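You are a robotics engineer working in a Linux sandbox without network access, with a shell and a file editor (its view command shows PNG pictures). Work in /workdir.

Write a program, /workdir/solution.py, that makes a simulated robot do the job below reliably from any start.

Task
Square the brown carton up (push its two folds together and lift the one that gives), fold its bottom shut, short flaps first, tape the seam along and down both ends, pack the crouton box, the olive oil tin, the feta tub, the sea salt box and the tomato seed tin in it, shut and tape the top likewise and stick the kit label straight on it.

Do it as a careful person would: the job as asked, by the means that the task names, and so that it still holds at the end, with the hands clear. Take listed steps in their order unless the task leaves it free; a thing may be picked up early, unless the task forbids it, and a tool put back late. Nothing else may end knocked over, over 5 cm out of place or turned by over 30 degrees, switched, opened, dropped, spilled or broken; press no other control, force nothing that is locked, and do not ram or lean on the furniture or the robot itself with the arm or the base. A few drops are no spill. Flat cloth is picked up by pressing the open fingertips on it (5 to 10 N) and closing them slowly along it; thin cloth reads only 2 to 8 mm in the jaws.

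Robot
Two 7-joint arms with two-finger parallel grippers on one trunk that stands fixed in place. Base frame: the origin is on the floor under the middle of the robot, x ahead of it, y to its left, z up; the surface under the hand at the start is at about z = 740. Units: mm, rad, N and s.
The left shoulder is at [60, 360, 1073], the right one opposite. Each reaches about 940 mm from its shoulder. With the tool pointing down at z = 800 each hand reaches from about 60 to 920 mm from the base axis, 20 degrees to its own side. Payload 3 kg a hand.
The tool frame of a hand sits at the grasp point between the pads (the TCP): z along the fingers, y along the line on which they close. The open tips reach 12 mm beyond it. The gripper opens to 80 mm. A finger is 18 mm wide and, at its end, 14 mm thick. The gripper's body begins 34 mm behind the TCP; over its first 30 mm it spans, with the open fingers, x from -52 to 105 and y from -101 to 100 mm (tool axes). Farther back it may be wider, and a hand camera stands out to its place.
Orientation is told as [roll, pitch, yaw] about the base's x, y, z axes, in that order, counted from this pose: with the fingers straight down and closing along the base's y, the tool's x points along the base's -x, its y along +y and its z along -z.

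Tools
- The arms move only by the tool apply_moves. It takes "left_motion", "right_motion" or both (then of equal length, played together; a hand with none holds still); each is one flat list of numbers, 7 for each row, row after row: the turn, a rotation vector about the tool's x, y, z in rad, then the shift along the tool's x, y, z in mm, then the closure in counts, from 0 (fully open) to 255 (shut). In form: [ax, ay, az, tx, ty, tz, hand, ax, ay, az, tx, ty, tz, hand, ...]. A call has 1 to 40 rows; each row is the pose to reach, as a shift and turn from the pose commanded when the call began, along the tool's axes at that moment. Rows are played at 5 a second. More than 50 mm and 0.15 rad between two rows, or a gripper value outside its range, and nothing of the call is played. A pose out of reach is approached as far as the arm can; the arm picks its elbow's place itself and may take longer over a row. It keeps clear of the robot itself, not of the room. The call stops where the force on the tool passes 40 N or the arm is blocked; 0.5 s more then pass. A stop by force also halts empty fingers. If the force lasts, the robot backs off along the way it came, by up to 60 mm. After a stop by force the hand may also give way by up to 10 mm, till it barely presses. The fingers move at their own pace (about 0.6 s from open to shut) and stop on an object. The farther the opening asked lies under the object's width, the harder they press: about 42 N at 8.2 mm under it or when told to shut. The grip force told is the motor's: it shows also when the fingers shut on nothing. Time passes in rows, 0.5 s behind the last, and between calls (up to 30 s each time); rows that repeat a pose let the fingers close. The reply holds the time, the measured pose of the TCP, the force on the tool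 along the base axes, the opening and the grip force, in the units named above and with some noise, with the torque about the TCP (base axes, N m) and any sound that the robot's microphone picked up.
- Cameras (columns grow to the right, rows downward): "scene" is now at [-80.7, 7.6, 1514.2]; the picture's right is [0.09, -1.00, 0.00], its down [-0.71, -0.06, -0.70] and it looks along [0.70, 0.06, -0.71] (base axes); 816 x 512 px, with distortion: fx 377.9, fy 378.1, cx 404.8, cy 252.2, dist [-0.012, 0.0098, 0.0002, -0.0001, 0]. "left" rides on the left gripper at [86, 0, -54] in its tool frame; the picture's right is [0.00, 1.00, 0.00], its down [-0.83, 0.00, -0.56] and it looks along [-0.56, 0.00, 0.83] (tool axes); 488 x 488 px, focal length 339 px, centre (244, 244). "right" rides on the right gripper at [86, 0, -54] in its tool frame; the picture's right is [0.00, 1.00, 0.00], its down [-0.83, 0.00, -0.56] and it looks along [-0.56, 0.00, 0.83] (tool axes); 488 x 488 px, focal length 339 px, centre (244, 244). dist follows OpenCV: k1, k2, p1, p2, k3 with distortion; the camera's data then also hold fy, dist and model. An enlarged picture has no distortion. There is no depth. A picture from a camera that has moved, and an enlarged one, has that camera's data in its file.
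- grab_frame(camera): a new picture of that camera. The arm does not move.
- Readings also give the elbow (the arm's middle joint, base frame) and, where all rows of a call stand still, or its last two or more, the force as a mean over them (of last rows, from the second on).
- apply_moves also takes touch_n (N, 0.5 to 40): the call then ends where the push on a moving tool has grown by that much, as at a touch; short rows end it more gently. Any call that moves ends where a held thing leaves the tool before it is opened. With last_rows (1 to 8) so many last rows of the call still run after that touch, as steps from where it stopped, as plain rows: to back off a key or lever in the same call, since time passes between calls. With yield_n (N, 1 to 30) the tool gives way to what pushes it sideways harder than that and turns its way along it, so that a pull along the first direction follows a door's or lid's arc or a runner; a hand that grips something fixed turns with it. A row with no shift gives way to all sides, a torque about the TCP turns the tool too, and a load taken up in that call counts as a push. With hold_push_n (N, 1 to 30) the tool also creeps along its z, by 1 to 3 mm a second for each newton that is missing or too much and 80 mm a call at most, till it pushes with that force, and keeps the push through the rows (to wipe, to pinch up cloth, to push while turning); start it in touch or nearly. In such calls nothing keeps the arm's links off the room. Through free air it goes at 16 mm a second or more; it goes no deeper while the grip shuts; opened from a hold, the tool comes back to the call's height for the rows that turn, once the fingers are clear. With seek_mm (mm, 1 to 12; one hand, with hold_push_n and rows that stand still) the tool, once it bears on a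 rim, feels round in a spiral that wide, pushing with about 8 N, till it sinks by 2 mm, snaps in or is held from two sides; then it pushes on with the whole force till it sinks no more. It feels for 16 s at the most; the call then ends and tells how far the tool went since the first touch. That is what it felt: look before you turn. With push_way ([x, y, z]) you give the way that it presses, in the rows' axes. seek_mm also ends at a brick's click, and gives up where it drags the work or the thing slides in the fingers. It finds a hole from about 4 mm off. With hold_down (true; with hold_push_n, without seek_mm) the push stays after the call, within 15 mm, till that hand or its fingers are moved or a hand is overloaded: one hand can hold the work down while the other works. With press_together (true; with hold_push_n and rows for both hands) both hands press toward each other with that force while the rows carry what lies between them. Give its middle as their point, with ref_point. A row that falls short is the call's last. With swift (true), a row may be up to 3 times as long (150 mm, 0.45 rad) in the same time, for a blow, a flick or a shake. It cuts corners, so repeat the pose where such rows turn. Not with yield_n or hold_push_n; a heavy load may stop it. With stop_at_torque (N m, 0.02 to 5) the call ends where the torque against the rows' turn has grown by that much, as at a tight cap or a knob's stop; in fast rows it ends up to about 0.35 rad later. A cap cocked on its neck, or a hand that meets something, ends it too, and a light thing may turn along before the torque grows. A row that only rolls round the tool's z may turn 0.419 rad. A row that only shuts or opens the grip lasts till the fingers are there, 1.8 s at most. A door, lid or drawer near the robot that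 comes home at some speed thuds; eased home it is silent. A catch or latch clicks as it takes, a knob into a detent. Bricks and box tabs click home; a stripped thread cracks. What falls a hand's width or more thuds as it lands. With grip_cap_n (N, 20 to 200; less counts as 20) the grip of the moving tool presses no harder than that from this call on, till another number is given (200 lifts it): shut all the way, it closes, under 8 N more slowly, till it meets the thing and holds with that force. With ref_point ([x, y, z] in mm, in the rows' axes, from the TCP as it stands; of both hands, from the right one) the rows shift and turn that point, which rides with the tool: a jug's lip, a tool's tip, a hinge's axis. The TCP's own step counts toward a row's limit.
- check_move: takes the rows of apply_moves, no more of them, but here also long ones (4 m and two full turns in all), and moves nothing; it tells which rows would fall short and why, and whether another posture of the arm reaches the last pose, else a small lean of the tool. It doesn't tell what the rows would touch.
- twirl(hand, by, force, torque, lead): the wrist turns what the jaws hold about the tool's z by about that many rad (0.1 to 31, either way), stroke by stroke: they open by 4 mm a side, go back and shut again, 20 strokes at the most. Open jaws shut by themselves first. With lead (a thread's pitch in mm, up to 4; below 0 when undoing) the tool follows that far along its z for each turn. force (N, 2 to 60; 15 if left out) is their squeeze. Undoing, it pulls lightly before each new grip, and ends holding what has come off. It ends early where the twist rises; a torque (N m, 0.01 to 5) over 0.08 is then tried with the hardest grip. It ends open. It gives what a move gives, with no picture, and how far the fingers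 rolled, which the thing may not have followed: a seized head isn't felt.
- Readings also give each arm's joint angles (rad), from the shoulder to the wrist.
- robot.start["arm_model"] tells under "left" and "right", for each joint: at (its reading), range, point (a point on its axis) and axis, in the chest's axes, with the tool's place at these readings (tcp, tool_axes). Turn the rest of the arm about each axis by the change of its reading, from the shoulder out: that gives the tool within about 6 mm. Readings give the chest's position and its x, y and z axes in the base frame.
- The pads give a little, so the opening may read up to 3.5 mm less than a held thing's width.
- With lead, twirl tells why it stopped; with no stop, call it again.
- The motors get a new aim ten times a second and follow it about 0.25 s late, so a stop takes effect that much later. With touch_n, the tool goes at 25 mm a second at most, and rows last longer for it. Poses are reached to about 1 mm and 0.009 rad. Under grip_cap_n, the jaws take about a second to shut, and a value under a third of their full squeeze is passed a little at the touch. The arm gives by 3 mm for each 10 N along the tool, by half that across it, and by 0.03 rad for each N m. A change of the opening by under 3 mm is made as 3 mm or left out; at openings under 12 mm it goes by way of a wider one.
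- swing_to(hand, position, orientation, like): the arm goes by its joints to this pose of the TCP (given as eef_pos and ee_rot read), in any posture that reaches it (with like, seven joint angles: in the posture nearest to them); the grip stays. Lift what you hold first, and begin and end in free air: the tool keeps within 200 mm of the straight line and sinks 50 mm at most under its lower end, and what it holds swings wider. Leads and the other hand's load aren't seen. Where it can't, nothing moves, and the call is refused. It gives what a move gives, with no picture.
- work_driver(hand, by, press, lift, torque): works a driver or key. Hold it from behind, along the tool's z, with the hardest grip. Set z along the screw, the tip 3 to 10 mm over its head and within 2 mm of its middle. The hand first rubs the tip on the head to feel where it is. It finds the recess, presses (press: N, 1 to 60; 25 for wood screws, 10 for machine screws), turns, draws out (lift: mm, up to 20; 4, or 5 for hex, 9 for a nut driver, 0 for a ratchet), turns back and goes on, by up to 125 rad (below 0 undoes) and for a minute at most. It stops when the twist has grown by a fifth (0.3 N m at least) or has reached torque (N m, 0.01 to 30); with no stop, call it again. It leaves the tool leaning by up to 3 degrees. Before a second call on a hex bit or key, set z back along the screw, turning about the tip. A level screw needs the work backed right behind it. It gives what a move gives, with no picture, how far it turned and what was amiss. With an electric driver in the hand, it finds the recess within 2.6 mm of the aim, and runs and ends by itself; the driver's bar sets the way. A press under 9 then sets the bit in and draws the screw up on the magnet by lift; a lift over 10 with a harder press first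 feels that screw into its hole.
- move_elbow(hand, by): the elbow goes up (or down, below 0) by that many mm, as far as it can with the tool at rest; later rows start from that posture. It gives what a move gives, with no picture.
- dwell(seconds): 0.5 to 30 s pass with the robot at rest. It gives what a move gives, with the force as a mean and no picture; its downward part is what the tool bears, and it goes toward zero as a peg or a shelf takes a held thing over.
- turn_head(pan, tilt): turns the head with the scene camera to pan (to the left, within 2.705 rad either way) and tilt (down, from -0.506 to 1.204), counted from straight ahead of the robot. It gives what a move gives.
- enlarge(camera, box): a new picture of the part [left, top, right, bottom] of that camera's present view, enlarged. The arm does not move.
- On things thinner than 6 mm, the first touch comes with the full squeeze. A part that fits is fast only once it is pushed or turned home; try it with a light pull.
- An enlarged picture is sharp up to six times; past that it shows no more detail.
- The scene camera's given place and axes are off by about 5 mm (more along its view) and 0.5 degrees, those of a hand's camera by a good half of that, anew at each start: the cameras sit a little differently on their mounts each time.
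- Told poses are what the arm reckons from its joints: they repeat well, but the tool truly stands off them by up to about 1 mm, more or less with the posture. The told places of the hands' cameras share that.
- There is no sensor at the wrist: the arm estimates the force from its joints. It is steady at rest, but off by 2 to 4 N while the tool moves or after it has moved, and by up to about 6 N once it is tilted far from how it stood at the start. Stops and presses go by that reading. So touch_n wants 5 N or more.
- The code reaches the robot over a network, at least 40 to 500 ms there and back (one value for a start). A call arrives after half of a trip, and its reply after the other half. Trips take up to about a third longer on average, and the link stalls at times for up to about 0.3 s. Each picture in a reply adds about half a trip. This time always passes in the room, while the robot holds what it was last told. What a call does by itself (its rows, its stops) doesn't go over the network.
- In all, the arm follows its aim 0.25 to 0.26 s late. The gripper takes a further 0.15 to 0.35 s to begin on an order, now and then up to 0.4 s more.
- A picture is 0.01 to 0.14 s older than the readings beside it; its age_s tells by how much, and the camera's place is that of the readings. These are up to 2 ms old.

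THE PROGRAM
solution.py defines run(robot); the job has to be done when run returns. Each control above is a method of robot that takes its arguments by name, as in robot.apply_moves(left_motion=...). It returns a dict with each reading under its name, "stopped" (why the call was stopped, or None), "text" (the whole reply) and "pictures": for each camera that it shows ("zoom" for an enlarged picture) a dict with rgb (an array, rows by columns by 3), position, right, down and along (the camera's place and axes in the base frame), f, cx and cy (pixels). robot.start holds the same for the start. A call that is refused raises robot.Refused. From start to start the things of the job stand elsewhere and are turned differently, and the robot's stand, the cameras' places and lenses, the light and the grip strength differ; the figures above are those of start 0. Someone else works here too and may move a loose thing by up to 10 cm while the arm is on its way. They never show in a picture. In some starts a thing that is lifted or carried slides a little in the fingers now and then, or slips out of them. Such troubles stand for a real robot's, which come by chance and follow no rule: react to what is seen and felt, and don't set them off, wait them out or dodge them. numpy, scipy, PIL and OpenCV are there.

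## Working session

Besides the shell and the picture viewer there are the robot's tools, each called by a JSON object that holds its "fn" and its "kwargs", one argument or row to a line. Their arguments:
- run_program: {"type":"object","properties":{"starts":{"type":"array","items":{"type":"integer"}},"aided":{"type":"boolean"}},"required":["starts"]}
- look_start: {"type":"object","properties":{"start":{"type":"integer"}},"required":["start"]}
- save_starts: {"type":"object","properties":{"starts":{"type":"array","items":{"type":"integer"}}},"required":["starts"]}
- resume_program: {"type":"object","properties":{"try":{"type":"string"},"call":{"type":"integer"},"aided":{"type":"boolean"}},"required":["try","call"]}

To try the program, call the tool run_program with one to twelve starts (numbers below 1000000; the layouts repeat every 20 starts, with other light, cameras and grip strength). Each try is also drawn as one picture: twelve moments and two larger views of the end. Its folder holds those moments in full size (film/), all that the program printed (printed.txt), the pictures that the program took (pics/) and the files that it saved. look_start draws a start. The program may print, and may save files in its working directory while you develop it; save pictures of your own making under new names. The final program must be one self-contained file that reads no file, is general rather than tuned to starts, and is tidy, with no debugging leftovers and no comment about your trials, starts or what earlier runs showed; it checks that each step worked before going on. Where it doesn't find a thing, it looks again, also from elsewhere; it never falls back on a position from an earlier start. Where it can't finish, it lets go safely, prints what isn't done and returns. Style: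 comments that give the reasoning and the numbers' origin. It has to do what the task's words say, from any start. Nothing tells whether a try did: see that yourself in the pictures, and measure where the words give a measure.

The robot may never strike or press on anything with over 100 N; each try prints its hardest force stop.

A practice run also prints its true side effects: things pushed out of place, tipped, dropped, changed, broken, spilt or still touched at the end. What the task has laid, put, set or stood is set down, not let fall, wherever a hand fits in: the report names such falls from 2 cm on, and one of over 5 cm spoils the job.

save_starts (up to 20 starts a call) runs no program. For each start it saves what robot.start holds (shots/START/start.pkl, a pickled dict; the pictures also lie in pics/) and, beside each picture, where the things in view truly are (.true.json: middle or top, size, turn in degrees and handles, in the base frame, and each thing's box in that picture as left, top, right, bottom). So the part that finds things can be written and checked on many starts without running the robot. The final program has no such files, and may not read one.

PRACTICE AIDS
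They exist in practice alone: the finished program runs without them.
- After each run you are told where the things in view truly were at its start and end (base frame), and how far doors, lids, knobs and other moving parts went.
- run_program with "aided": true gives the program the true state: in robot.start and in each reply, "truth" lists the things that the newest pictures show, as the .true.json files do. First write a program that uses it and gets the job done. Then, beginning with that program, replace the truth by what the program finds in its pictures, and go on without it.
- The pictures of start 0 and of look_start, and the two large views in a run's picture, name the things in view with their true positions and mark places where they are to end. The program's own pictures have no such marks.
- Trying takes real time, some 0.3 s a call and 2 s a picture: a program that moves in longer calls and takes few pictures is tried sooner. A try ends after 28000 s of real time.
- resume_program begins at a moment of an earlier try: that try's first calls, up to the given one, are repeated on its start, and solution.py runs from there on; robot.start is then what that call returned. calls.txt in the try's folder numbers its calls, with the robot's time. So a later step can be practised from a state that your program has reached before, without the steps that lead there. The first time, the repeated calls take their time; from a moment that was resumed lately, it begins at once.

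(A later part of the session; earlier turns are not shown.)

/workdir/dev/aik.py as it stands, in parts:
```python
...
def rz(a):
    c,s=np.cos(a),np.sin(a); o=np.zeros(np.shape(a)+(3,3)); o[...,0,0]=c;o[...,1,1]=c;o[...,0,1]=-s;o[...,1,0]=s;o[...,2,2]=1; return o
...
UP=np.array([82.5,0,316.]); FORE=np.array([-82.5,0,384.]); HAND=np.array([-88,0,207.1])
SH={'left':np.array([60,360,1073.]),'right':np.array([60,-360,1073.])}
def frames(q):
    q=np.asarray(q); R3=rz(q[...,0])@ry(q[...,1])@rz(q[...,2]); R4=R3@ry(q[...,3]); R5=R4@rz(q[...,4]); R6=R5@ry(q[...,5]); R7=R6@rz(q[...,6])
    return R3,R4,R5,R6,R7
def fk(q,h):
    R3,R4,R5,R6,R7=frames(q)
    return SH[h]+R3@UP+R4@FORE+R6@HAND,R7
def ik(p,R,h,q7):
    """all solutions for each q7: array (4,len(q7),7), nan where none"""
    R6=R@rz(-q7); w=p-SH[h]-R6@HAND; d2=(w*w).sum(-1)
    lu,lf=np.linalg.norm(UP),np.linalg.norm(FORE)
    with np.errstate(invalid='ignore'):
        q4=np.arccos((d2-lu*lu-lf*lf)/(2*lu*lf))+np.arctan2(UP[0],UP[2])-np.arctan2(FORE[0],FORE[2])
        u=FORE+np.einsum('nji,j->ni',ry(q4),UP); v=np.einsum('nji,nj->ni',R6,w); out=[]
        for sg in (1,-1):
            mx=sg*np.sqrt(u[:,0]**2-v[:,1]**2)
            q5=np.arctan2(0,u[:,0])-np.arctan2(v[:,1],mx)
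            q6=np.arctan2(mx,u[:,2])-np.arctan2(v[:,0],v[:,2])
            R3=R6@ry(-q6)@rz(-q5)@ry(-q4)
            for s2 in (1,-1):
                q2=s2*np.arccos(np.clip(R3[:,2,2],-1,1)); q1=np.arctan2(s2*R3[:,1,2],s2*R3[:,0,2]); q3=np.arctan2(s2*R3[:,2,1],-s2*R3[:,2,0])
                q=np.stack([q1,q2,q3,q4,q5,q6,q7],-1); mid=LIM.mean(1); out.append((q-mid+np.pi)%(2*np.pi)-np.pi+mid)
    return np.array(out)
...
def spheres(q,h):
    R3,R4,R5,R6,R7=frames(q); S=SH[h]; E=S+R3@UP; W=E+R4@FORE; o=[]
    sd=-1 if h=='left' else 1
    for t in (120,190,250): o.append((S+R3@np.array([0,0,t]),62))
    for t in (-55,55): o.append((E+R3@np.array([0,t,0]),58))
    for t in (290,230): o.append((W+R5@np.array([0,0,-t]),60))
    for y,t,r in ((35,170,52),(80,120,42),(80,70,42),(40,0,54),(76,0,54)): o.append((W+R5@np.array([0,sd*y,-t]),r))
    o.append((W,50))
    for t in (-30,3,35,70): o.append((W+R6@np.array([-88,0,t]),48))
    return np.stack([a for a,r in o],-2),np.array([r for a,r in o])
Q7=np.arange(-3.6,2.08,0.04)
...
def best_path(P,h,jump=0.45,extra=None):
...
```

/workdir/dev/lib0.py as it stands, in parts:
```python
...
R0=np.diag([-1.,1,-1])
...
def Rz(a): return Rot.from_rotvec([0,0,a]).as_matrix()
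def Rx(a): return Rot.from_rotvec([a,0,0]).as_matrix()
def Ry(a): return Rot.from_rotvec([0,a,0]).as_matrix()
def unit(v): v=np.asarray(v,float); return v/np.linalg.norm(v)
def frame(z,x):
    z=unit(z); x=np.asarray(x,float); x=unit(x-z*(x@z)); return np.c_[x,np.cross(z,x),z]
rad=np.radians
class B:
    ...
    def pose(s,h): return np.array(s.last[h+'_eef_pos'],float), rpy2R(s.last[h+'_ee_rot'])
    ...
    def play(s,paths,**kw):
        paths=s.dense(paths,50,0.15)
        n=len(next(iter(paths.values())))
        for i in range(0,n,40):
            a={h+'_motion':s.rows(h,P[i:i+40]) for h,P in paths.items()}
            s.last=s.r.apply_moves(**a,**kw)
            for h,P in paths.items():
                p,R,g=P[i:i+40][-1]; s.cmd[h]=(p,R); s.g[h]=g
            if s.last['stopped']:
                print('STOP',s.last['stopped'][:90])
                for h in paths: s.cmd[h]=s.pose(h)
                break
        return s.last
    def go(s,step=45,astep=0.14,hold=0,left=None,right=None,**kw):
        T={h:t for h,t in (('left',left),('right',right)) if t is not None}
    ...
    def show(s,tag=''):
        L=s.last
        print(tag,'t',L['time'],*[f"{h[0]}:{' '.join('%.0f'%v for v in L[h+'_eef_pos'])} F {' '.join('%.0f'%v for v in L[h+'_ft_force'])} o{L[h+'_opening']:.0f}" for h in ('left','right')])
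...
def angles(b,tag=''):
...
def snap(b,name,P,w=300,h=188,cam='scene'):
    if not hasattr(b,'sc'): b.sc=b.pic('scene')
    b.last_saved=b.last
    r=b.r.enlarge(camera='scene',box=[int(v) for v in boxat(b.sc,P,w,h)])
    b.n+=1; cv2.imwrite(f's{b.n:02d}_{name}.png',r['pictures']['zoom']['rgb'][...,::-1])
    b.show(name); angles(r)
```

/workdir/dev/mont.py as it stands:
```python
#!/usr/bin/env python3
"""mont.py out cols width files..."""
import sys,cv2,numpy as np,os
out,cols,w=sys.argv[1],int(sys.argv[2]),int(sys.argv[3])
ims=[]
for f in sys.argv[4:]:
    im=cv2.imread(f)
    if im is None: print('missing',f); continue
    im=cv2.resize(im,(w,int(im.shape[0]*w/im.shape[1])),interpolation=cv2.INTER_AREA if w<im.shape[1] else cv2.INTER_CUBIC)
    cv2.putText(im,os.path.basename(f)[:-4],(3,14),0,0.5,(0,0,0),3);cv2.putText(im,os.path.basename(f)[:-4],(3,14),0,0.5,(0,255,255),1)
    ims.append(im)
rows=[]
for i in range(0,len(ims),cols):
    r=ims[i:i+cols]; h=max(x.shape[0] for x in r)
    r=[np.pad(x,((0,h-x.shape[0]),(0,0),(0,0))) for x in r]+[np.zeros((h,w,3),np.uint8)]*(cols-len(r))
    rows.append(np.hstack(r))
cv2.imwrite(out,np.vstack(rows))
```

```bash
cd /workdir; python3 - <<'EOF'
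s=open('dev/aik.py').read()
s=s.replace("""    R3,R4,R5,R6,R7=frames(q)
    return SH[h]+R3@UP+R4@FORE+R6@HAND,R7""","""    R3,R4,R5,R6,R7=frames(q); M=MIR[h]
    return M@(S0+R3@UP+R4@FORE+R6@HAND),M@R7@M""")
s=s.replace("def frames(q):","S0=SH['right']; MIR={'left':np.diag([1.,-1,1]),'right':np.eye(3)}\ndef frames(q):")
s=s.replace("R6=R@rz(-q7); w=p-SH[h]-R6@HAND","M=MIR[h]; R6=M@R@M@rz(-q7); w=M@p-S0-R6@HAND")
s=s.replace("S=SH[h]; E=","S=S0; E=").replace("sd=-1 if h=='left' else 1","sd=1").replace("return np.stack([a for a,r in o],-2),","return np.stack([a for a,r in o],-2)@MIR[h],")
open('dev/aik.py','w').write(s)
EOF
python3 dev/aik.py
cat > /tmp/ik2.py <<'EOF'
import sys; sys.path.insert(0,'/workdir/dev')
from aik import *; from lib0 import *
def path(c,psi,beta,flip,ztop):
    t=np.array([-np.sin(psi),np.cos(psi),0]); Z=np.array([0,0,1.]); k=np.cross(Z,t); out=[]
    K=np.array([(-136,-50,30),(-136,0,20),(-124,12,10),(124,12,-40),(136,0,-50),(136,-65,-50),(136,-65,-35)],float)
    D=[]
    for a,b in zip(K,K[1:]):
        n=int(max(np.hypot(*(b-a)[:2])/35,abs(b-a)[2]/6))+1; D+=[a+(b-a)*i/n for i in range(n)]
    for s,dz,an in D+[K[-1]]:
        a=-Z*np.cos(rad(an))+t*np.sin(rad(an)); G=np.c_[a,np.cross(k,a),k]
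        o=np.array([c[0],c[1],ztop+dz])+t*s
        out.append((o+G@[-170,35,0],G@Ry(-beta)@R0@Rz(np.pi*flip)))
    return out
PS=(0,15,30,45,60,75,90,105,120,135)
print(' '*22,*[f'{p:5d}' for p in PS])
for c in ((419,-80),(419,20),(500,-20),(519,120),(741,-240),(610,-66)):
  for beta,flip in ((0,0),(0,1),(12,0),(28,1),(60,0)):
    print(f'{str(c):12s} b{beta:2d} f{flip}   ',*[f"{min(best_path(path(c,rad(psi),rad(beta),flip,zt),'right')[0] for zt in (930,843)):5.2f}" for psi in PS],flush=True)
EOF
time python3 /tmp/ik2.py
```

```text
[ 0.2 -0.5  0.1] [-0.001  0.001 -0.002] 8.881784197001252e-16
[ 0.1 -0.4  0.1] [ 0.001  0.    -0.001] 1.3322676295501878e-15
[-0.2  0.3 -0.2] [-0. -0.  0.] 4.416605969836951e-15
[ 0.1 -0.3 -0.2] [ 0.001  0.    -0.001] 1.6930901125533637e-15
[-0.4  0.1 -0.4] [ 0.    -0.    -0.001] 4.440892098500626e-16
[-0.1  0.5  0.4] [-0.     0.001  0.   ] 2.8033131371785203e-15
                           0    15    30    45    60    75    90   105   120   135
(419, -80)   b 0 f0    -1.00 -1.00 -1.00 -1.00 -1.00 -1.00 -2.00 -2.00  0.21  0.47
(419, -80)   b 0 f1    -2.00 -1.00 -1.00 -1.00 -1.00 -2.00 -1.00 -2.00  0.03  0.29
(419, -80)   b12 f0    -1.00 -1.99 -1.00 -1.00 -1.00 -1.00 -1.00 -2.00  0.09  0.40
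(419, -80)   b28 f1    -1.00  0.16  0.25  0.10  0.14 -1.00 -1.00 -1.00 -1.00  0.04
(419, -80)   b60 f0     0.07  0.27  0.37  0.28 -0.14  0.05 -2.00 -1.00 -1.00 -1.00
(419, 20)    b 0 f0     0.04 -1.00 -1.00 -1.00 -1.00 -1.00  0.12 -2.00  0.03 -1.00
(419, 20)    b 0 f1    -2.00 -2.00 -1.00 -1.00 -1.00 -2.00 -2.00 -2.00  0.02 -1.00
(419, 20)    b12 f0    -0.17 -1.00 -1.00 -1.00 -1.00 -1.00 -1.00  0.06 -2.00 -1.00
(419, 20)    b28 f1    -1.00  0.04  0.24  0.43  0.01  0.12 -1.00 -1.00 -2.00 -1.00
(419, 20)    b60 f0    -1.00  0.34  0.52  0.51  0.12 -0.27 -0.63 -1.00 -1.00 -1.00
(500, -20)   b 0 f0     0.16 -1.00 -1.00 -1.00 -1.00  0.11  0.23  0.04 -1.00 -1.00
(500, -20)   b 0 f1    -2.00 -1.00 -1.00 -1.00 -1.00 -2.00 -2.00  0.03 -1.00 -1.00
(500, -20)   b12 f0    -1.00 -1.99 -1.00 -1.00 -1.00 -1.00  0.16 -2.00 -1.00 -1.00
(500, -20)   b28 f1    -1.00  0.15  0.36  0.41  0.02 -1.00 -1.00 -1.00 -1.00 -1.00
(500, -20)   b60 f0    -1.00  0.54  0.62  0.38  0.20 -0.56 -1.00 -1.00 -1.00 -1.00
(519, 120)   b 0 f0     0.41  0.05 -1.00 -1.00 -1.00 -1.00  0.46 -1.00 -1.00 -1.00
(519, 120)   b 0 f1    -2.00 -2.00 -1.00 -1.00 -1.00 -2.00  0.09 -1.00 -1.00 -1.00
(519, 120)   b12 f0    -1.00 -1.00 -1.99 -1.00 -1.00 -1.00  0.17 -1.00 -1.00 -1.00
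(519, 120)   b28 f1    -1.00  0.04  0.24  0.43  0.39  0.05 -1.00 -1.00 -1.00 -1.00
(519, 120)   b60 f0    -1.00 -1.00  0.58  0.51  0.26 -1.00 -1.00 -1.00 -1.00 -1.00
(741, -240)  b 0 f0    -1.00 -1.00 -1.00  0.17 -1.00 -1.00 -1.00 -1.00 -1.00 -1.00
(741, -240)  b 0 f1    -1.00 -1.00 -1.00 -2.00 -1.00 -1.00 -1.00 -1.00 -1.00 -1.00
(741, -240)  b12 f0    -1.00 -1.00 -1.00 -1.00 -1.00 -1.00 -1.00 -1.00 -1.00 -1.00
(741, -240)  b28 f1     0.36  0.44  0.25 -1.00 -1.00 -1.00 -1.00 -1.00 -1.00 -1.00
(741, -240)  b60 f0     0.63  0.39  0.10 -1.00 -1.00 -1.00 -1.00 -1.00 -1.00 -1.00
(610, -66)   b 0 f0    -1.00 -1.00 -1.00 -1.00 -1.00  0.40 -1.00 -1.00 -1.00 -1.00
(610, -66)   b 0 f1    -2.00 -1.00 -1.00 -1.00 -2.00  0.13 -1.00 -1.00 -1.00 -1.00
(610, -66)   b12 f0    -1.00 -1.00 -1.00 -1.00 -1.00  0.26 -1.00 -1.00 -1.00 -1.00
(610, -66)   b28 f1     0.07  0.27  0.43  0.33 -1.00 -1.00 -1.00 -1.00 -1.00 -1.00
(610, -66)   b60 f0    -1.00  0.72  0.47  0.22 -1.99 -1.00 -1.00 -1.00 -1.00 -1.00
real	0m13.150s
user	0m13.172s
sys	0m0.180s
```

```bash
cd /workdir
cat > dev/e13.py <<'EOF'
def tip(c,R,r=4):
    "TCP that puts the centre of the inner tip corner at c"
    return np.array(c,float)-R@np.array([-(9-r),0,12-r])
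def run(robot):
    b=B(robot)
    X=419
    C=[X,-80,850]
    def hand(side,phi,y,z,up):
        zz=np.array([0,-side*np.sin(phi),-np.cos(phi)])
        R=frame(zz,[0,side,0])
        inw=np.array([0,-side*np.cos(phi),np.sin(phi)])
        return np.array([X,y,z])-zz*(12-up)-inw*9,R,255
    L=lambda y,z,phi=10:hand(1,rad(phi),y,z,2); Rt=lambda y,z,phi=-12:hand(-1,rad(phi),y,z,9)
    yl,yr=125,-285
    b.go(left=L(yl+12,850),right=Rt(yr-12,850))
    b.go(left=L(yl+8,756),right=Rt(yr-8,761))
    b.go(left=L(yl+8,746),right=Rt(yr-8,751),step=3,hold=1)
    b.go(left=L(yl-2,746),right=Rt(yr+2,751),step=3,hold=1)
    def state(th,tau=None,By=-115):
        tau=max(0,min(th-55,np.interp(th,[55,90,120,135],[16,35,45,45]))) if tau is None else tau
        t,u=rad(th),rad(tau); Bz=745
        sq=np.interp(th,[2,8,14,25,60,90],[2,4,3,0,-2,-3])
        A=np.array([By+240*np.cos(u),Bz+1+240*np.sin(u)]); Cc=np.array([By-170*np.cos(t-u),Bz+170*np.sin(t-u)])
        d=unit(A-Cc); A=A-d*sq; Cc=Cc+d*sq
        lp=np.interp(th-tau,[55,80,90],[10,35,55]); rp=np.interp(th,[0,50,90,135],[-12,-20,0,50])
        return L(A[0],A[1],lp),Rt(Cc[0],Cc[1],rp)
    def pl(S,name=None):
        S+=S[-1:]*2
        b.play({'left':[s[0] for s in S],'right':[s[1] for s in S]})
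        if name: snap(b,name,C,360,226)
    pl([state(t) for t in np.r_[np.linspace(2,30,12),np.linspace(34,126,24)]],'126')
    def grip(c,Rb,gap,lean=(55,50)):
        out=[]
        for side,ph in zip((1,-1),lean):
            ph=rad(ph); R=frame([0,-side*np.sin(ph),-np.cos(ph)],[0,side*np.cos(ph),-np.sin(ph)])
            p=tip([0,side*(88.5+4+gap),side*8],R)
            out.append((np.array(c)+Rb@p,Rb@R,255))
        return out
    c=np.array([X,-30,915.]); I=np.eye(3)
    print(b.cmd['left'][0],b.cmd['right'][0],[g[0] for g in grip(c,I,8)])
    pl([grip(c,I,8)]); b.show()
    for gap in (2,0,-2,-4): pl([grip(c,I,gap)]); b.show(f'gap{gap}')
    G=-4
    pl([grip(c+[0,-50*k,90*k],I,G,(55+15*k,50+30*k)) for k in np.linspace(0,1,8)],'lift')
    c2=c+[0,-50,90]; ln=(70,80)
    pl([grip(c2,Ry(rad(a)),G,ln) for a in np.linspace(0,90,16)],'turned')
    Rb=Rz(rad(20))@Ry(rad(90))
    pl([grip(c2+[0,0,-100*k],Rz(rad(20*k))@Ry(rad(90)),G,ln) for k in np.linspace(0,1,6)]+[grip([X,-80,z],Rb,G,ln) for z in (892,885,882,880,878,877)],'down')
    pl([grip([X,-80,877],Rb,g,ln) for g in np.linspace(0,85,15)],'rel')
    pl([grip([X,-80,1100],Rb,160,ln)],'up')
EOF
cat dev/lib0.py dev/e13.py > solution.py
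```

```text
(no output)
```

{"fn": "run_program", "kwargs": {
  "starts": [4],
  "aided": true
}}

```text
start 4: the program ran to its end; ended at 39 s after 22 calls; force stops 0; side effects: none; picture: runs/016_start4/film.png
truly, at the start (base frame, mm): crouton box middle [308.0, 208.0, 760.0], turned 171.0 degrees; brown carton inside top [374.0, 5.0, 828.0], turned -90.0 degrees; olive oil tin middle [323.0, 390.0, 756.0], turned 52.0 degrees; feta tub middle [449.0, 220.0, 758.0], turned -157.0 degrees; sea salt box middle [461.0, 337.0, 756.0], turned -136.0 degrees; tomato seed tin middle [303.0, -574.0, 751.0], turned -4.0 degrees; kit label middle [554.0, 250.0, 815.0], turned -90.0 degrees; leaflet middle [793.0, -110.0, 873.0], turned -90.0 degrees; brown carton back top flap middle [513.0, -165.0, 752.0], turned to 0.0 degrees (shut 90.0, open 0.0); label feeder middle [580.0, 250.0, 777.0], turned -90.0 degrees; brown carton back wall middle [419.0, -165.0, 752.0], turned to 178.0 degrees (shut 90.0, open 0.0); brown carton front top flap middle [513.0, 5.0, 742.0], turned to 0.0 degrees (shut 90.0, open 0.0); brown carton left top flap middle [509.0, 40.0, 749.0], turned to 0.0 degrees (shut 90.0, open 0.0); brown carton left wall middle [419.0, 40.0, 749.0], turned to 2.0 degrees (shut 90.0, open 0.0); green tape gun middle [448.0, -406.0, 769.0], turned 2.0 degrees; brown carton back bottom flap middle [325.0, -165.0, 752.0], turned to 0.0 degrees (shut 90.0, open 0.0)
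truly, at the end (base frame, mm): brown carton middle [334.0, -64.0, 876.0], turned -113.0 degrees; crouton box middle [307.0, 209.0, 760.0], turned 171.0 degrees; brown carton inside top [414.0, -98.0, 921.0], turned -113.0 degrees; olive oil tin middle [323.0, 390.0, 756.0], turned 52.0 degrees; feta tub middle [449.0, 220.0, 758.0], turned -157.0 degrees; sea salt box middle [461.0, 337.0, 756.0], turned -136.0 degrees; tomato seed tin middle [303.0, -574.0, 751.0], turned -4.0 degrees; kit label middle [554.0, 250.0, 815.0], turned -90.0 degrees; brown carton right bottom flap middle [372.0, -191.0, 966.0], turned to -0.0 degrees (shut 90.0, open 0.0); brown carton left bottom flap middle [466.0, 34.0, 966.0], turned to 0.0 degrees (shut 90.0, open 0.0); brown carton front bottom flap middle [334.0, -64.0, 970.0], turned to -0.0 degrees (shut 90.0, open 0.0); brown carton back bottom flap middle [505.0, -94.0, 970.0], turned to 0.0 degrees (shut 90.0, open 0.0); brown carton right wall middle [372.0, -191.0, 876.0], turned to 103.3 degrees (shut 90.0, open 0.0); brown carton left wall middle [466.0, 34.0, 876.0], turned to 103.3 degrees (shut 90.0, open 0.0); brown carton back wall middle [505.0, -94.0, 876.0], turned to 76.7 degrees (shut 90.0, open 0.0); green tape gun middle [444.0, -428.0, 769.0], turned -11.0 degrees
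truly, parts that move: brown carton back top flap turns from 90 (shut) to 0 (open) degrees: 0 at the start, 0 to 0 on the way, 0 at the end; brown carton back wall turns from 90 (shut) to 0 (open) degrees: 178 at the start, 45 to 178 on the way, 76.7 at the end; brown carton front top flap turns from 90 (shut) to 0 (open) degrees: 0 at the start, 0 to 0.2 on the way, 0.2 at the end; brown carton left top flap turns from 90 (shut) to 0 (open) degrees: 0 at the start, 0 to 0 on the way, 0 at the end; brown carton left wall turns from 90 (shut) to 0 (open) degrees: 2 at the start, 2 to 135 on the way, 103.3 at the end; brown carton back bottom flap turns from 90 (shut) to 0 (open) degrees: 0 at the start, 0 to 0 on the way, 0 at the end; brown carton left bottom flap turns from 90 (shut) to 0 (open) degrees: 0 at the start, 0 to 0 on the way, 0 at the end; brown carton front bottom flap turns from 90 (shut) to 0 (open) degrees: 0 at the start, 0 to 0 on the way, -0 at the end
126 t 15.5 l:419 72 919 F -1 -1 0 o0 r:419 -153 910 F -2 -1 -1 o0
     C 420 -26 828 y-90 t46; bw=52; lw=128; rw=128
[419.          70.91119247 918.31841354] [ 419.         -153.41631703  909.37729658] [array([419.        ,  79.92109854, 923.49285127]), array([ 419.        , -139.84229359,  908.31207866])]
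 t 17.4 l:419 81 924 F -3 0 4 o0 r:419 -140 908 F -0 -4 -1 o0
gap2 t 18.6 l:418 74 924 F -3 1 2 o0 r:418 -134 908 F 0 -4 0 o0
gap0 t 19.7 l:419 73 924 F -3 1 1 o0 r:419 -132 908 F 1 -3 -0 o0
gap-2 t 20.9 l:419 72 924 F -2 4 2 o0 r:419 -132 908 F 2 -9 -3 o0
gap-4 t 22.1 l:419 72 924 F -3 7 1 o0 r:419 -132 908 F 2 -12 -3 o0
lift t 24.7 l:419 21 1011 F -2 4 0 o0 r:420 -180 994 F 2 -8 -2 o0
     C 420 -69 921 y-90 t51; bw=45; lw=135; rw=135
turned t 29.0 l:426 21 1005 F -4 7 1 o0 r:408 -181 1005 F 3 -12 -2 o0
     C 335 -70 1001 y-141 t88; bw=45; lw=135; rw=135
down t 32.5 l:391 17 876 F -6 4 2 o0 r:442 -179 877 F 4 -13 -2 o0
     C 336 -99 877 y-121 t90; bw=45; lw=135; rw=135
rel t 36.6 l:360 97 877 F -4 -3 3 o0 r:472 -258 878 F 4 -3 2 o0
     C 334 -64 876 y-113 t90; bw=77; lw=103; rw=103
up t 38.7 l:335 168 1100 F -3 -3 1 o0 r:497 -330 1100 F 2 -4 -1 o0
     C 334 -64 876 y-113 t90; bw=77; lw=103; rw=103
```

```bash
cd /workdir; python3 dev/mont.py /tmp/m.png 3 480 runs/016_start4/s0*.png
```

```text
(no output)
```

View /tmp/m.png

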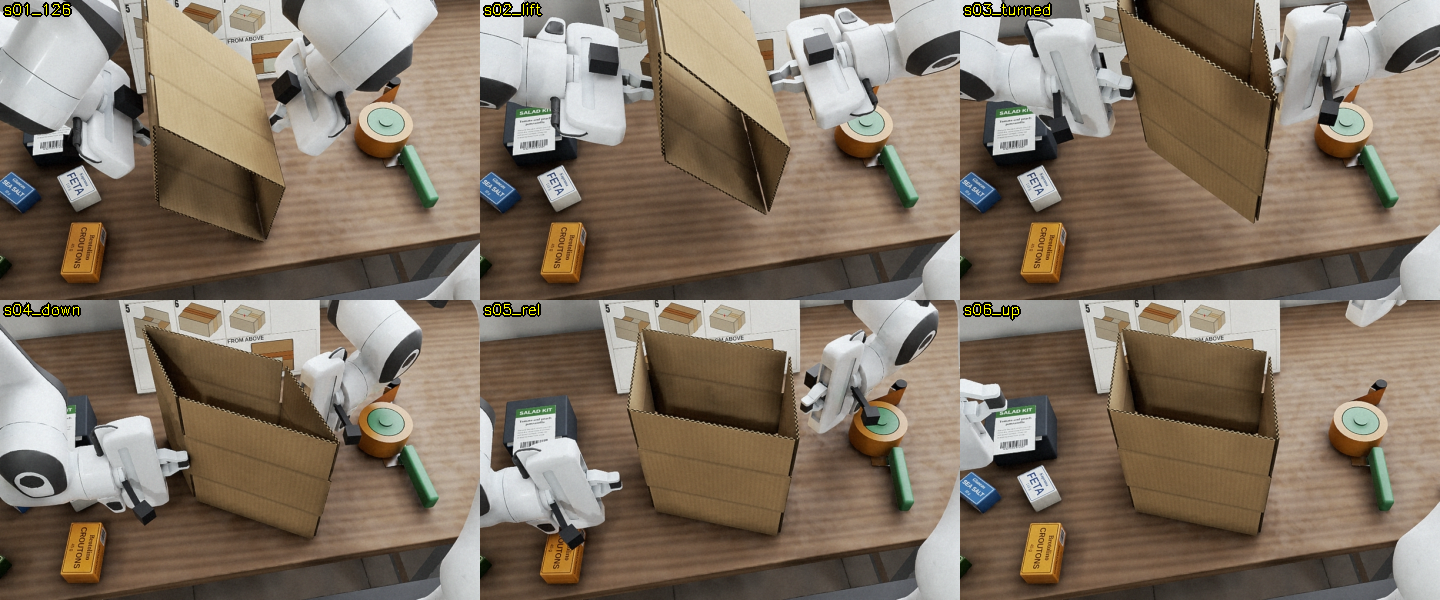

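```bash
cd /workdir
cat > dev/e14.py <<'EOF'
def run(robot):
    b=B(robot); Z=np.array([0,0,1.])
    C=[419,-80,900]
    def pl(S,name=None,hold=2):
        S=S+S[-1:]*hold
        b.play({'left':[s[0] for s in S],'right':[s[1] for s in S]})
        if name: snap(b,name,C,360,226)
    pL=np.array([466,34,991.]); pR=np.array([372,-191,991.]); R=Rz(rad(-10))@R0
    b.go(left=(pL+[0,60,90],R,0),right=(pR+[0,-60,90],R,0))
    b.go(left=(pL+[0,0,50],R,100),right=(pR+[0,0,50],R,100))
    b.go(left=(pL,),right=(pR,),step=20,hold=1)
    b.go(left=(None,None,255),right=(None,None,255),hold=3); snap(b,'grip',C,360,226)
    def two(psi,z,g,sk=0):
        Q=Rz(rad(psi)); u=Rz(rad(psi+sk))@[0,121.75,0]; c=np.array([419,-80,z])
        return (c+u,Q@R0,g),(c-u,Q@R0,g)
    pl([two(-10,1000,255,-13)]+[two(-10+40*k,1000,255,-13*(1-k)) for k in np.linspace(0,1,10)]+[two(30,995,255),two(30,991,255)],'sq')
    pl([two(30,991,120)]*3+[two(30,1045,120)],'open')
    Q=Rz(rad(30)); O=np.array([419,-80,876+46.5])
    def push(a,r=60,gap=0,lam=45):
        out=[]; a=rad(a); la=rad(lam)
        for s in (1,-1):
            d=np.array([0,-s*np.sin(a),np.cos(a)]); n=np.array([0,s*np.cos(a),np.sin(a)])
            z=np.array([0,-s*np.sin(la),-np.cos(la)]); R=frame(z,[-1,0,0])
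            sup=-(z@n)*12+abs(R[:,1]@n)*12
            p=np.array([26,s*120,0])+d*r+n*(3.5+sup+gap)
            out.append((O+Q@p,Q@R,255))
        return out
    l,r=push(0,gap=30); pl([((l[0]+70*Z,)+l[1:],(r[0]+70*Z,)+r[1:]),(l,r)],'pre')
    pl([push(0,gap=10)]+[push(a) for a in np.arange(0,31,5)],'30')
    pl([push(a) for a in np.arange(35,61,5)],'60')
    pl([push(a) for a in np.arange(65,91,5)],'90')
    pl([push(a) for a in np.arange(85,9,-5)],'back')
    b.last=robot.dwell(seconds=10); snap(b,'wait',C,360,226)
EOF
cat dev/lib0.py dev/e14.py > solution.py
```

```text
(no output)
```

{"fn": "resume_program", "kwargs": {
  "try": "runs/016_start4",
  "call": 22,
  "aided": true
}}

```text
start 4: the program ran to its end; ended at 79 s after 22 calls; force stops 0; side effects: none; picture: runs/017_start4/film.png
truly, at the start (base frame, mm): crouton box middle [308.0, 208.0, 760.0], turned 171.0 degrees; brown carton inside top [374.0, 5.0, 828.0], turned -90.0 degrees; olive oil tin middle [323.0, 390.0, 756.0], turned 52.0 degrees; feta tub middle [449.0, 220.0, 758.0], turned -157.0 degrees; sea salt box middle [461.0, 337.0, 756.0], turned -136.0 degrees; tomato seed tin middle [303.0, -574.0, 751.0], turned -4.0 degrees; kit label middle [554.0, 250.0, 815.0], turned -90.0 degrees; leaflet middle [793.0, -110.0, 873.0], turned -90.0 degrees; brown carton back top flap middle [513.0, -165.0, 752.0], turned to 0.0 degrees (shut 90.0, open 0.0); label feeder middle [580.0, 250.0, 777.0], turned -90.0 degrees; brown carton back wall middle [419.0, -165.0, 752.0], turned to 178.0 degrees (shut 90.0, open 0.0); brown carton front top flap middle [513.0, 5.0, 742.0], turned to 0.0 degrees (shut 90.0, open 0.0); brown carton left top flap middle [509.0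, 40.0, 749.0], turned to 0.0 degrees (shut 90.0, open 0.0); brown carton left wall middle [419.0, 40.0, 749.0], turned to 2.0 degrees (shut 90.0, open 0.0); green tape gun middle [448.0, -406.0, 769.0], turned 2.0 degrees; brown carton back bottom flap middle [325.0, -165.0, 752.0], turned to 0.0 degrees (shut 90.0, open 0.0)
truly, at the end (base frame, mm): brown carton middle [347.0, -123.0, 876.0], turned -59.0 degrees; crouton box middle [307.0, 209.0, 760.0], turned 171.0 degrees; brown carton inside top [421.0, -79.0, 921.0], turned -59.0 degrees; olive oil tin middle [323.0, 390.0, 756.0], turned 52.0 degrees; feta tub middle [449.0, 220.0, 758.0], turned -157.0 degrees; sea salt box middle [461.0, 337.0, 756.0], turned -136.0 degrees; tomato seed tin middle [303.0, -574.0, 751.0], turned -4.0 degrees; kit label middle [554.0, 250.0, 815.0], turned -90.0 degrees; brown carton right bottom flap middle [469.0, -159.0, 954.0], turned to 45.1 degrees (shut 90.0, open 0.0); brown carton left bottom flap middle [376.0, -2.0, 953.0], turned to 45.6 degrees (shut 90.0, open 0.0); brown carton right wall middle [484.0, -185.0, 876.0], turned to 88.9 degrees (shut 90.0, open 0.0); brown carton left wall middle [360.0, 25.0, 876.0], turned to 88.9 degrees (shut 90.0, open 0.0); brown carton back bottom flap middle [498.0, -37.0, 970.0], turned to 0.0 degrees (shut 90.0, open 0.0); brown carton front bottom flap middle [346.0, -124.0, 970.0], turned to -1.1 degrees (shut 90.0, open 0.0); brown carton back wall middle [498.0, -37.0, 876.0], turned to 91.1 degrees (shut 90.0, open 0.0); brown carton left top flap middle [360.0, 25.0, 787.0], turned to 0.0 degrees (shut 90.0, open 0.0)
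truly, parts that move: brown carton back top flap turns from 90 (shut) to 0 (open) degrees: 0 at the start, 0 to 0 on the way, 0 at the end; brown carton back wall turns from 90 (shut) to 0 (open) degrees: 178 at the start, 45 to 178 on the way, 91.1 at the end; brown carton front top flap turns from 90 (shut) to 0 (open) degrees: 0 at the start, 0 to 0.2 on the way, 0.2 at the end; brown carton left top flap turns from 90 (shut) to 0 (open) degrees: 0 at the start, 0 to 0 on the way, 0 at the end; brown carton left wall turns from 90 (shut) to 0 (open) degrees: 2 at the start, 2 to 135 on the way, 88.9 at the end; brown carton back bottom flap turns from 90 (shut) to 0 (open) degrees: 0 at the start, 0 to 0 on the way, 0 at the end; brown carton left bottom flap turns from 90 (shut) to 0 (open) degrees: 0 at the start, 0 to 89.2 on the way, 45.6 at the end; brown carton front bottom flap turns from 90 (shut) to 0 (open) degrees: 0 at the start, -1.1 to 0 on the way, -1.1 at the end
grip t 46.9 l:466 34 991 F 1 1 1 o3 r:372 -191 991 F 0 -0 -3 o3
     C 334 -63 876 y-113 t90; bw=77; lw=103; rw=103
sq t 50.7 l:358 26 991 F 0 1 -0 o3 r:481 -185 991 F 0 0 -1 o3
     C 345 -123 877 y-60 t90; bw=90; lw=90; rw=90
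open t 53.4 l:358 25 1045 F 0 -0 1 o42 r:480 -185 1045 F -0 0 0 o42
     C 345 -123 876 y-60 t90; bw=90; lw=90; rw=90
pre t 56.1 l:357 81 982 F -2 -2 1 o0 r:527 -214 983 F 0 -3 -1 o0
     C 345 -123 876 y-60 t90; lw=90; rw=90
30 t 58.8 l:389 26 983 F -4 3 0 o0 r:496 -160 984 F 4 -7 -3 o0
     C 353 -119 877 y-60 t85; bw=90; lbf=33; lw=90; rbf=34; rw=90
60 t 61.1 l:403 1 968 F -5 2 4 o0 r:482 -135 970 F 4 -5 1 o0
     C 347 -123 876 y-59 t90; bw=91; lbf=58; lw=89; rbf=59; rw=89
90 t 63.4 l:412 -14 943 F -3 2 4 o0 r:473 -119 944 F 2 -4 2 o0
     C 347 -123 876 y-59 t90; bw=91; fbf=-1; lbf=89; lw=89; rbf=88; rw=89
back t 67.7 l:378 45 984 F -2 -3 1 o0 r:507 -179 985 F -0 -1 -3 o0
     C 347 -123 876 y-59 t90; bw=91; fbf=-1; lbf=46; lw=89; rbf=45; rw=89
wait t 78.4 l:378 45 984 F -2 -3 1 o0 r:507 -179 985 F -0 -1 -3 o0
     C 347 -123 876 y-59 t90; bw=91; fbf=-1; lbf=46; lw=89; rbf=45; rw=89
```

```bash
cd /workdir
cat > /tmp/ik3.py <<'EOF'
import sys; sys.path.insert(0,'/workdir/dev')
from aik import *; from lib0 import *
def path(c,psi,s,lam,zt,along,tilt):
    Q=Rz(psi); out=[]
    for a in np.radians(np.arange(0,91,15)):
        R=Rx(-np.sign(along)*rad(tilt))@frame([-s*np.sin(lam),0,-np.cos(lam)],[s,0,0])
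        p=np.array([s*(85-60*np.sin(a)+15*np.cos(a)),along,60*np.cos(a)+15*np.sin(a)])
        out.append((np.array([c[0],c[1],zt])+Q@p,Q@R))
    return out
for c in ((419,-80),(419,20),(519,120),(741,-240),(610,-66)):
  for psi in (15,30):
    o=f'{str(c):12s} psi{psi}'
    for sr in (1,-1):
      for lam in (15,25,40):
        m=[min(best_path(path(c,rad(psi),s,rad(lam),zt,al,10),h)[0] for zt in (927,840)) for h,s,al in (('right',sr,-20),('left',-sr,20))]
        o+=f" | R{'far' if sr>0 else 'near'} l{lam}: {m[0]:.2f} {m[1]:.2f}"
    print(o)
EOF
python3 /tmp/ik3.py
```

```text
(419, -80)   psi15 | Rfar l15: 0.75 0.55 | Rfar l25: 0.85 0.42 | Rfar l40: 0.90 -0.21 | Rnear l15: 0.17 0.90 | Rnear l25: 0.16 0.97 | Rnear l40: 0.17 1.09
(419, -80)   psi30 | Rfar l15: 0.80 0.42 | Rfar l25: 0.87 0.20 | Rfar l40: 0.81 0.04 | Rnear l15: 0.18 0.83 | Rnear l25: 0.14 0.89 | Rnear l40: 0.19 0.97
(419, 20)    psi15 | Rfar l15: 0.92 0.32 | Rfar l25: 0.98 0.27 | Rfar l40: 0.89 0.06 | Rnear l15: 0.36 0.70 | Rnear l25: 0.31 0.77 | Rnear l40: 0.35 0.90
(419, 20)    psi30 | Rfar l15: 0.94 0.40 | Rfar l25: 0.87 0.35 | Rfar l40: 0.77 0.05 | Rnear l15: 0.34 0.64 | Rnear l25: 0.28 0.71 | Rnear l40: 0.24 0.80
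(519, 120)   psi15 | Rfar l15: 0.78 0.34 | Rfar l25: -1.00 0.31 | Rfar l40: -1.00 0.22 | Rnear l15: 0.76 0.85 | Rnear l25: 0.66 0.94 | Rnear l40: 0.45 0.98
(519, 120)   psi30 | Rfar l15: -1.00 0.38 | Rfar l25: -1.00 0.32 | Rfar l40: -1.00 0.12 | Rnear l15: 0.78 0.78 | Rnear l25: 0.72 0.85 | Rnear l40: 0.49 0.99
(741, -240)  psi15 | Rfar l15: -1.00 -1.00 | Rfar l25: -1.00 -1.00 | Rfar l40: -1.00 0.43 | Rnear l15: 0.93 -1.00 | Rnear l25: 0.85 -1.00 | Rnear l40: 0.76 -1.00
(741, -240)  psi30 | Rfar l15: -1.00 -1.00 | Rfar l25: -1.00 -1.00 | Rfar l40: -1.00 -1.00 | Rnear l15: 1.01 -1.00 | Rnear l25: 0.94 -1.00 | Rnear l40: 0.83 -1.00
(610, -66)   psi15 | Rfar l15: 0.74 0.90 | Rfar l25: -1.00 0.80 | Rfar l40: -1.00 0.31 | Rnear l15: 0.66 0.86 | Rnear l25: 0.58 0.65 | Rnear l40: 0.56 -1.00
(610, -66)   psi30 | Rfar l15: 0.61 0.81 | Rfar l25: -1.00 0.56 | Rfar l40: -1.00 0.20 | Rnear l15: 0.69 1.00 | Rnear l25: 0.61 0.92 | Rnear l40: 0.57 0.73
```

```bash
cd /workdir; cat > dev/e15.py <<'EOF'
def run(robot):
    b=B(robot); Z=np.array([0,0,1.])
    C=[419,-80,900]
    def pl(S,name=None,hold=2):
        S=S+S[-1:]*hold
        b.play({'left':[s[0] for s in S],'right':[s[1] for s in S]})
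        if name: snap(b,name,C,300,188)
    Q=Rz(rad(31)); O=np.array([422,-80,876+46.5])
    W=lambda p,R,g=255:(O+Q@np.array(p,float),Q@R,g)
    b.go(left=(b.cmd['left'][0]+[-30,60,130],),right=(b.cmd['right'][0]+[30,-60,130],))
    b.go(left=W([0,330,180],R0),right=W([26,-61,130],R0))
    for y in (-61,61):
        b.go(right=W([26,y,130],R0)); b.go(right=W([26,y,70],R0),step=25)
        b.go(right=W([26,y,12+3],R0),step=10,hold=2); snap(b,'flat',C,300,188)
        for d in (25,36,41):
            b.go(right=W([26,y,12-d],R0),step=6,hold=2); b.show(); angles(robot.grab_frame(camera='scene'))
        b.go(right=W([26,y,130],R0),step=25)
    b.go(right=W([0,-300,200],R0)); snap(b,'short',C,300,188)
    def push(a,r=60,gap=0,lam=25):
        out=[]; a=rad(a); la=rad(lam)
        for s,al in ((1,20),(-1,-20)):
            d=np.array([-s*np.sin(a),0,np.cos(a)]); n=np.array([s*np.cos(a),0,np.sin(a)])
            R=frame([-s*np.sin(la),0,-np.cos(la)],[s,0,0])
            sup=-(R[:,2]@n)*8+abs(R[:,0]@n)*5+4
            out.append(W(np.array([s*85,al,4])+d*r+n*(3.5+sup+gap),R))
        return out
    l,r=push(0,gap=30); pl([((l[0]+90*Z,)+l[1:],(r[0]+90*Z,)+r[1:]),(l,r)],'pre')
    pl([push(0,gap=10)]+[push(a) for a in np.arange(0,31,5)],'30')
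    pl([push(a,np.interp(a,[30,90],[60,52])) for a in np.arange(35,61,5)],'60')
    pl([push(a,np.interp(a,[30,90],[60,52])) for a in np.arange(65,91,5)],'90')
    pl([push(a,52) for a in (92,94)],'94')
    pl([push(a) for a in np.arange(85,9,-10)],'back')
EOF
cat dev/lib0.py dev/e15.py > solution.py
```

```text
(no output)
```

{"fn": "resume_program", "kwargs": {
  "try": "runs/017_start4",
  "call": 42,
  "aided": true
}}

```text
start 4: the program ran to its end; ended at 114 s after 39 calls; force stops 0; side effects: none; picture: runs/018_start4/film.png
truly, at the start (base frame, mm): crouton box middle [308.0, 208.0, 760.0], turned 171.0 degrees; brown carton inside top [374.0, 5.0, 828.0], turned -90.0 degrees; olive oil tin middle [323.0, 390.0, 756.0], turned 52.0 degrees; feta tub middle [449.0, 220.0, 758.0], turned -157.0 degrees; sea salt box middle [461.0, 337.0, 756.0], turned -136.0 degrees; tomato seed tin middle [303.0, -574.0, 751.0], turned -4.0 degrees; kit label middle [554.0, 250.0, 815.0], turned -90.0 degrees; leaflet middle [793.0, -110.0, 873.0], turned -90.0 degrees; brown carton back top flap middle [513.0, -165.0, 752.0], turned to 0.0 degrees (shut 90.0, open 0.0); label feeder middle [580.0, 250.0, 777.0], turned -90.0 degrees; brown carton back wall middle [419.0, -165.0, 752.0], turned to 178.0 degrees (shut 90.0, open 0.0); brown carton front top flap middle [513.0, 5.0, 742.0], turned to 0.0 degrees (shut 90.0, open 0.0); brown carton left top flap middle [509.0, 40.0, 749.0], turned to 0.0 degrees (shut 90.0, open 0.0); brown carton left wall middle [419.0, 40.0, 749.0], turned to 2.0 degrees (shut 90.0, open 0.0); green tape gun middle [448.0, -406.0, 769.0], turned 2.0 degrees; brown carton back bottom flap middle [325.0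, -165.0, 752.0], turned to 0.0 degrees (shut 90.0, open 0.0)
truly, at the end (base frame, mm): brown carton middle [337.0, -104.0, 876.0], turned -56.0 degrees; crouton box middle [307.0, 209.0, 760.0], turned 171.0 degrees; brown carton inside top [409.0, -56.0, 921.0], turned -56.0 degrees; olive oil tin middle [323.0, 390.0, 756.0], turned 52.0 degrees; feta tub middle [449.0, 220.0, 758.0], turned -157.0 degrees; sea salt box middle [461.0, 337.0, 756.0], turned -136.0 degrees; tomato seed tin middle [303.0, -574.0, 751.0], turned -4.0 degrees; kit label middle [554.0, 250.0, 815.0], turned -90.0 degrees; brown carton right bottom flap middle [456.0, -124.0, 937.0], turned to 71.8 degrees (shut 90.0, open 0.0); brown carton left bottom flap middle [364.0, 10.0, 939.0], turned to 68.6 degrees (shut 90.0, open 0.0); brown carton front bottom flap middle [336.0, -105.0, 970.0], turned to -1.1 degrees (shut 90.0, open 0.0); brown carton back bottom flap middle [484.0, -11.0, 970.0], turned to 0.0 degrees (shut 90.0, open 0.0); brown carton right wall middle [478.0, -159.0, 876.0], turned to 88.4 degrees (shut 90.0, open 0.0); brown carton left wall middle [343.0, 44.0, 876.0], turned to 88.4 degrees (shut 90.0, open 0.0); brown carton back wall middle [484.0, -11.0, 876.0], turned to 91.6 degrees (shut 90.0, open 0.0); brown carton right top flap middle [478.0, -159.0, 787.0], turned to 0.1 degrees (shut 90.0, open 0.0)
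truly, parts that move: brown carton back top flap turns from 90 (shut) to 0 (open) degrees: 0 at the start, 0 to 0.8 on the way, 0.8 at the end; brown carton back wall turns from 90 (shut) to 0 (open) degrees: 178 at the start, 76.7 to 178 on the way, 91.6 at the end; brown carton front top flap turns from 90 (shut) to 0 (open) degrees: 0 at the start, 0 to 1.2 on the way, 1 at the end; brown carton left top flap turns from 90 (shut) to 0 (open) degrees: 0 at the start, -0.1 to 0 on the way, -0.1 at the end; brown carton left wall turns from 90 (shut) to 0 (open) degrees: 2 at the start, 2 to 103.3 on the way, 88.4 at the end; brown carton back bottom flap turns from 90 (shut) to 0 (open) degrees: 0 at the start, 0 to 0 on the way, 0 at the end; brown carton right bottom flap turns from 90 (shut) to 0 (open) degrees: -0 at the start, -0 to 131.5 on the way, 71.8 at the end; brown carton left bottom flap turns from 90 (shut) to 0 (open) degrees: 0 at the start, 0 to 124.7 on the way, 68.6 at the end
flat t 75.3 l:251 203 1104 F 0 -1 -1 o0 r:477 -120 940 F 1 -4 7 o0
     C 355 -137 878 y-61 t90; btf=1; bw=92; fbf=-1; ftf=1; lbf=50; lw=88; rbf=89
 t 77.7 l:251 203 1104 F 1 -1 -1 o0 r:477 -119 911 F 2 0 6 o0
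     C 350 -127 876 y-59 t90; btf=1; bw=91; fbf=-1; ftf=1; lbf=72; lw=89; rbf=117
 t 79.2 l:251 203 1104 F 0 -1 -1 o0 r:477 -120 900 F 3 -2 6 o0
     C 348 -125 876 y-59 t90; bw=91; fbf=-1; ftf=1; lbf=80; lw=89; rbf=127
 t 80.5 l:251 203 1104 F 0 -1 -1 o0 r:477 -120 895 F 3 -1 5 o0
     C 348 -124 876 y-59 t90; bw=91; fbf=-1; ftf=1; lbf=83; lw=89; rbf=132
flat t 87.2 l:251 203 1104 F -1 -1 1 o0 r:413 -14 938 F 1 -0 3 o0
     C 343 -113 876 y-56 t90; btf=1; bw=91; fbf=-1; lbf=90; lw=89; rbf=72
 t 89.3 l:251 203 1104 F -1 -1 1 o0 r:413 -14 910 F -0 2 4 o0
     C 343 -113 876 y-56 t90; btf=1; bw=91; fbf=-1; ftf=1; lbf=114; lw=89; rbf=77
 t 90.8 l:251 203 1104 F -1 -1 1 o0 r:413 -14 900 F 1 2 3 o0
     C 343 -114 876 y-56 t90; btf=1; bw=91; fbf=-1; ftf=1; lbf=122; lw=89; rbf=84
 t 92.0 l:251 203 1104 F -0 -1 1 o0 r:413 -14 895 F 0 0 3 o0
     C 343 -113 876 y-56 t90; btf=1; bw=91; fbf=-1; ftf=1; lbf=125; lw=89; rbf=87
short t 97.3 l:252 203 1104 F 1 -1 0 o0 r:577 -337 1122 F 1 0 -2 o0
     C 337 -104 876 y-56 t90; fbf=-1; lbf=69; lw=88; rbf=72; rw=88
pre t 101.0 l:423 79 1086 F 1 0 0 o0 r:405 -221 1091 F 1 -0 1 o0
     C 337 -104 876 y-56 t90; bw=92; fbf=-1; lbf=69; lw=88; rbf=72; rw=88
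30 t 103.7 l:372 112 1080 F -0 -0 1 o0 r:458 -190 1083 F 2 1 0 o0
     C 337 -104 876 y-56 t90; bw=92; fbf=-1; lbf=69; lw=88; rbf=72; rw=88
60 t 106.8 l:351 122 1058 F 1 -1 1 o0 r:477 -180 1061 F 1 2 -0 o0
     C 337 -104 876 y-56 t90; bw=92; fbf=-1; lbf=69; lw=88; rbf=72; rw=88
90 t 109.1 l:342 122 1033 F -1 -1 -1 o0 r:484 -176 1035 F -0 0 1 o0
     C 337 -104 876 y-56 t90; bw=92; fbf=-1; lbf=69; lw=88; rbf=72; rw=88
94 t 110.7 l:341 122 1029 F 0 -1 -0 o0 r:484 -176 1031 F 0 2 -0 o0
     C 337 -104 876 y-56 t90; bw=92; fbf=-1; lbf=69; lw=88; rbf=72; rw=88
back t 113.4 l:385 104 1083 F -1 0 0 o0 r:445 -199 1087 F -1 1 -0 o0
     C 337 -104 876 y-56 t90; bw=92; fbf=-1; lbf=69; lw=88; rbf=72; rw=88
```

```bash
cd /workdir
python3 - <<'EOF'
s=open('dev/lib0.py').read()
s=s.replace("""                break
        return s.last""","""                break
            bad=[h for h in paths if np.linalg.norm(s.pose(h)[0]-s.cmd[h][0])>15 or Rot.from_matrix(s.pose(h)[1].T@s.cmd[h][1]).magnitude()>0.1]
            if bad:
                print('SHORT',bad,[np.round(s.last[h+'_joint angles'],2).tolist() for h in bad],[l for l in s.last['text'].split('\\n') if not l.startswith(('left_','right_','chest','head','time','truth','left j','right j'))][:4])
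                raise SystemExit
        return s.last""")
open('dev/lib0.py','w').write(s)
s=open('dev/e15.py').read()
a=s.index("    b.go(left=(b.cmd['left'][0]+[-30"); e=s.index("    def push")
s=s[:a]+"    Q=Rz(rad(34)); O=np.array([410,-57.5,922.5])\n    b.go(left=(None,Rz(rad(120))@R0)); print(b.last['text'][:1500])\n"+s[e:]
open('dev/e16.py','w').write(s)
EOF
grep -n . runs/018_start4/calls.txt | tail -16 | tr '\n' ';'; cat dev/lib0.py dev/e16.py > solution.py
```

```text
66:66 92.1 s grab_frame;67:67 94.2 s apply_moves;68:68 97.3 s apply_moves;69:69 97.4 s enlarge;70:70 101.0 s apply_moves;71:71 101.0 s enlarge;72:72 103.7 s apply_moves;73:73 103.8 s enlarge;74:74 106.8 s apply_moves;75:75 106.9 s enlarge;76:76 109.1 s apply_moves;77:77 109.2 s enlarge;78:78 110.7 s apply_moves;79:79 110.7 s enlarge;80:80 113.4 s apply_moves;81:81 113.4 s enlarge;
```

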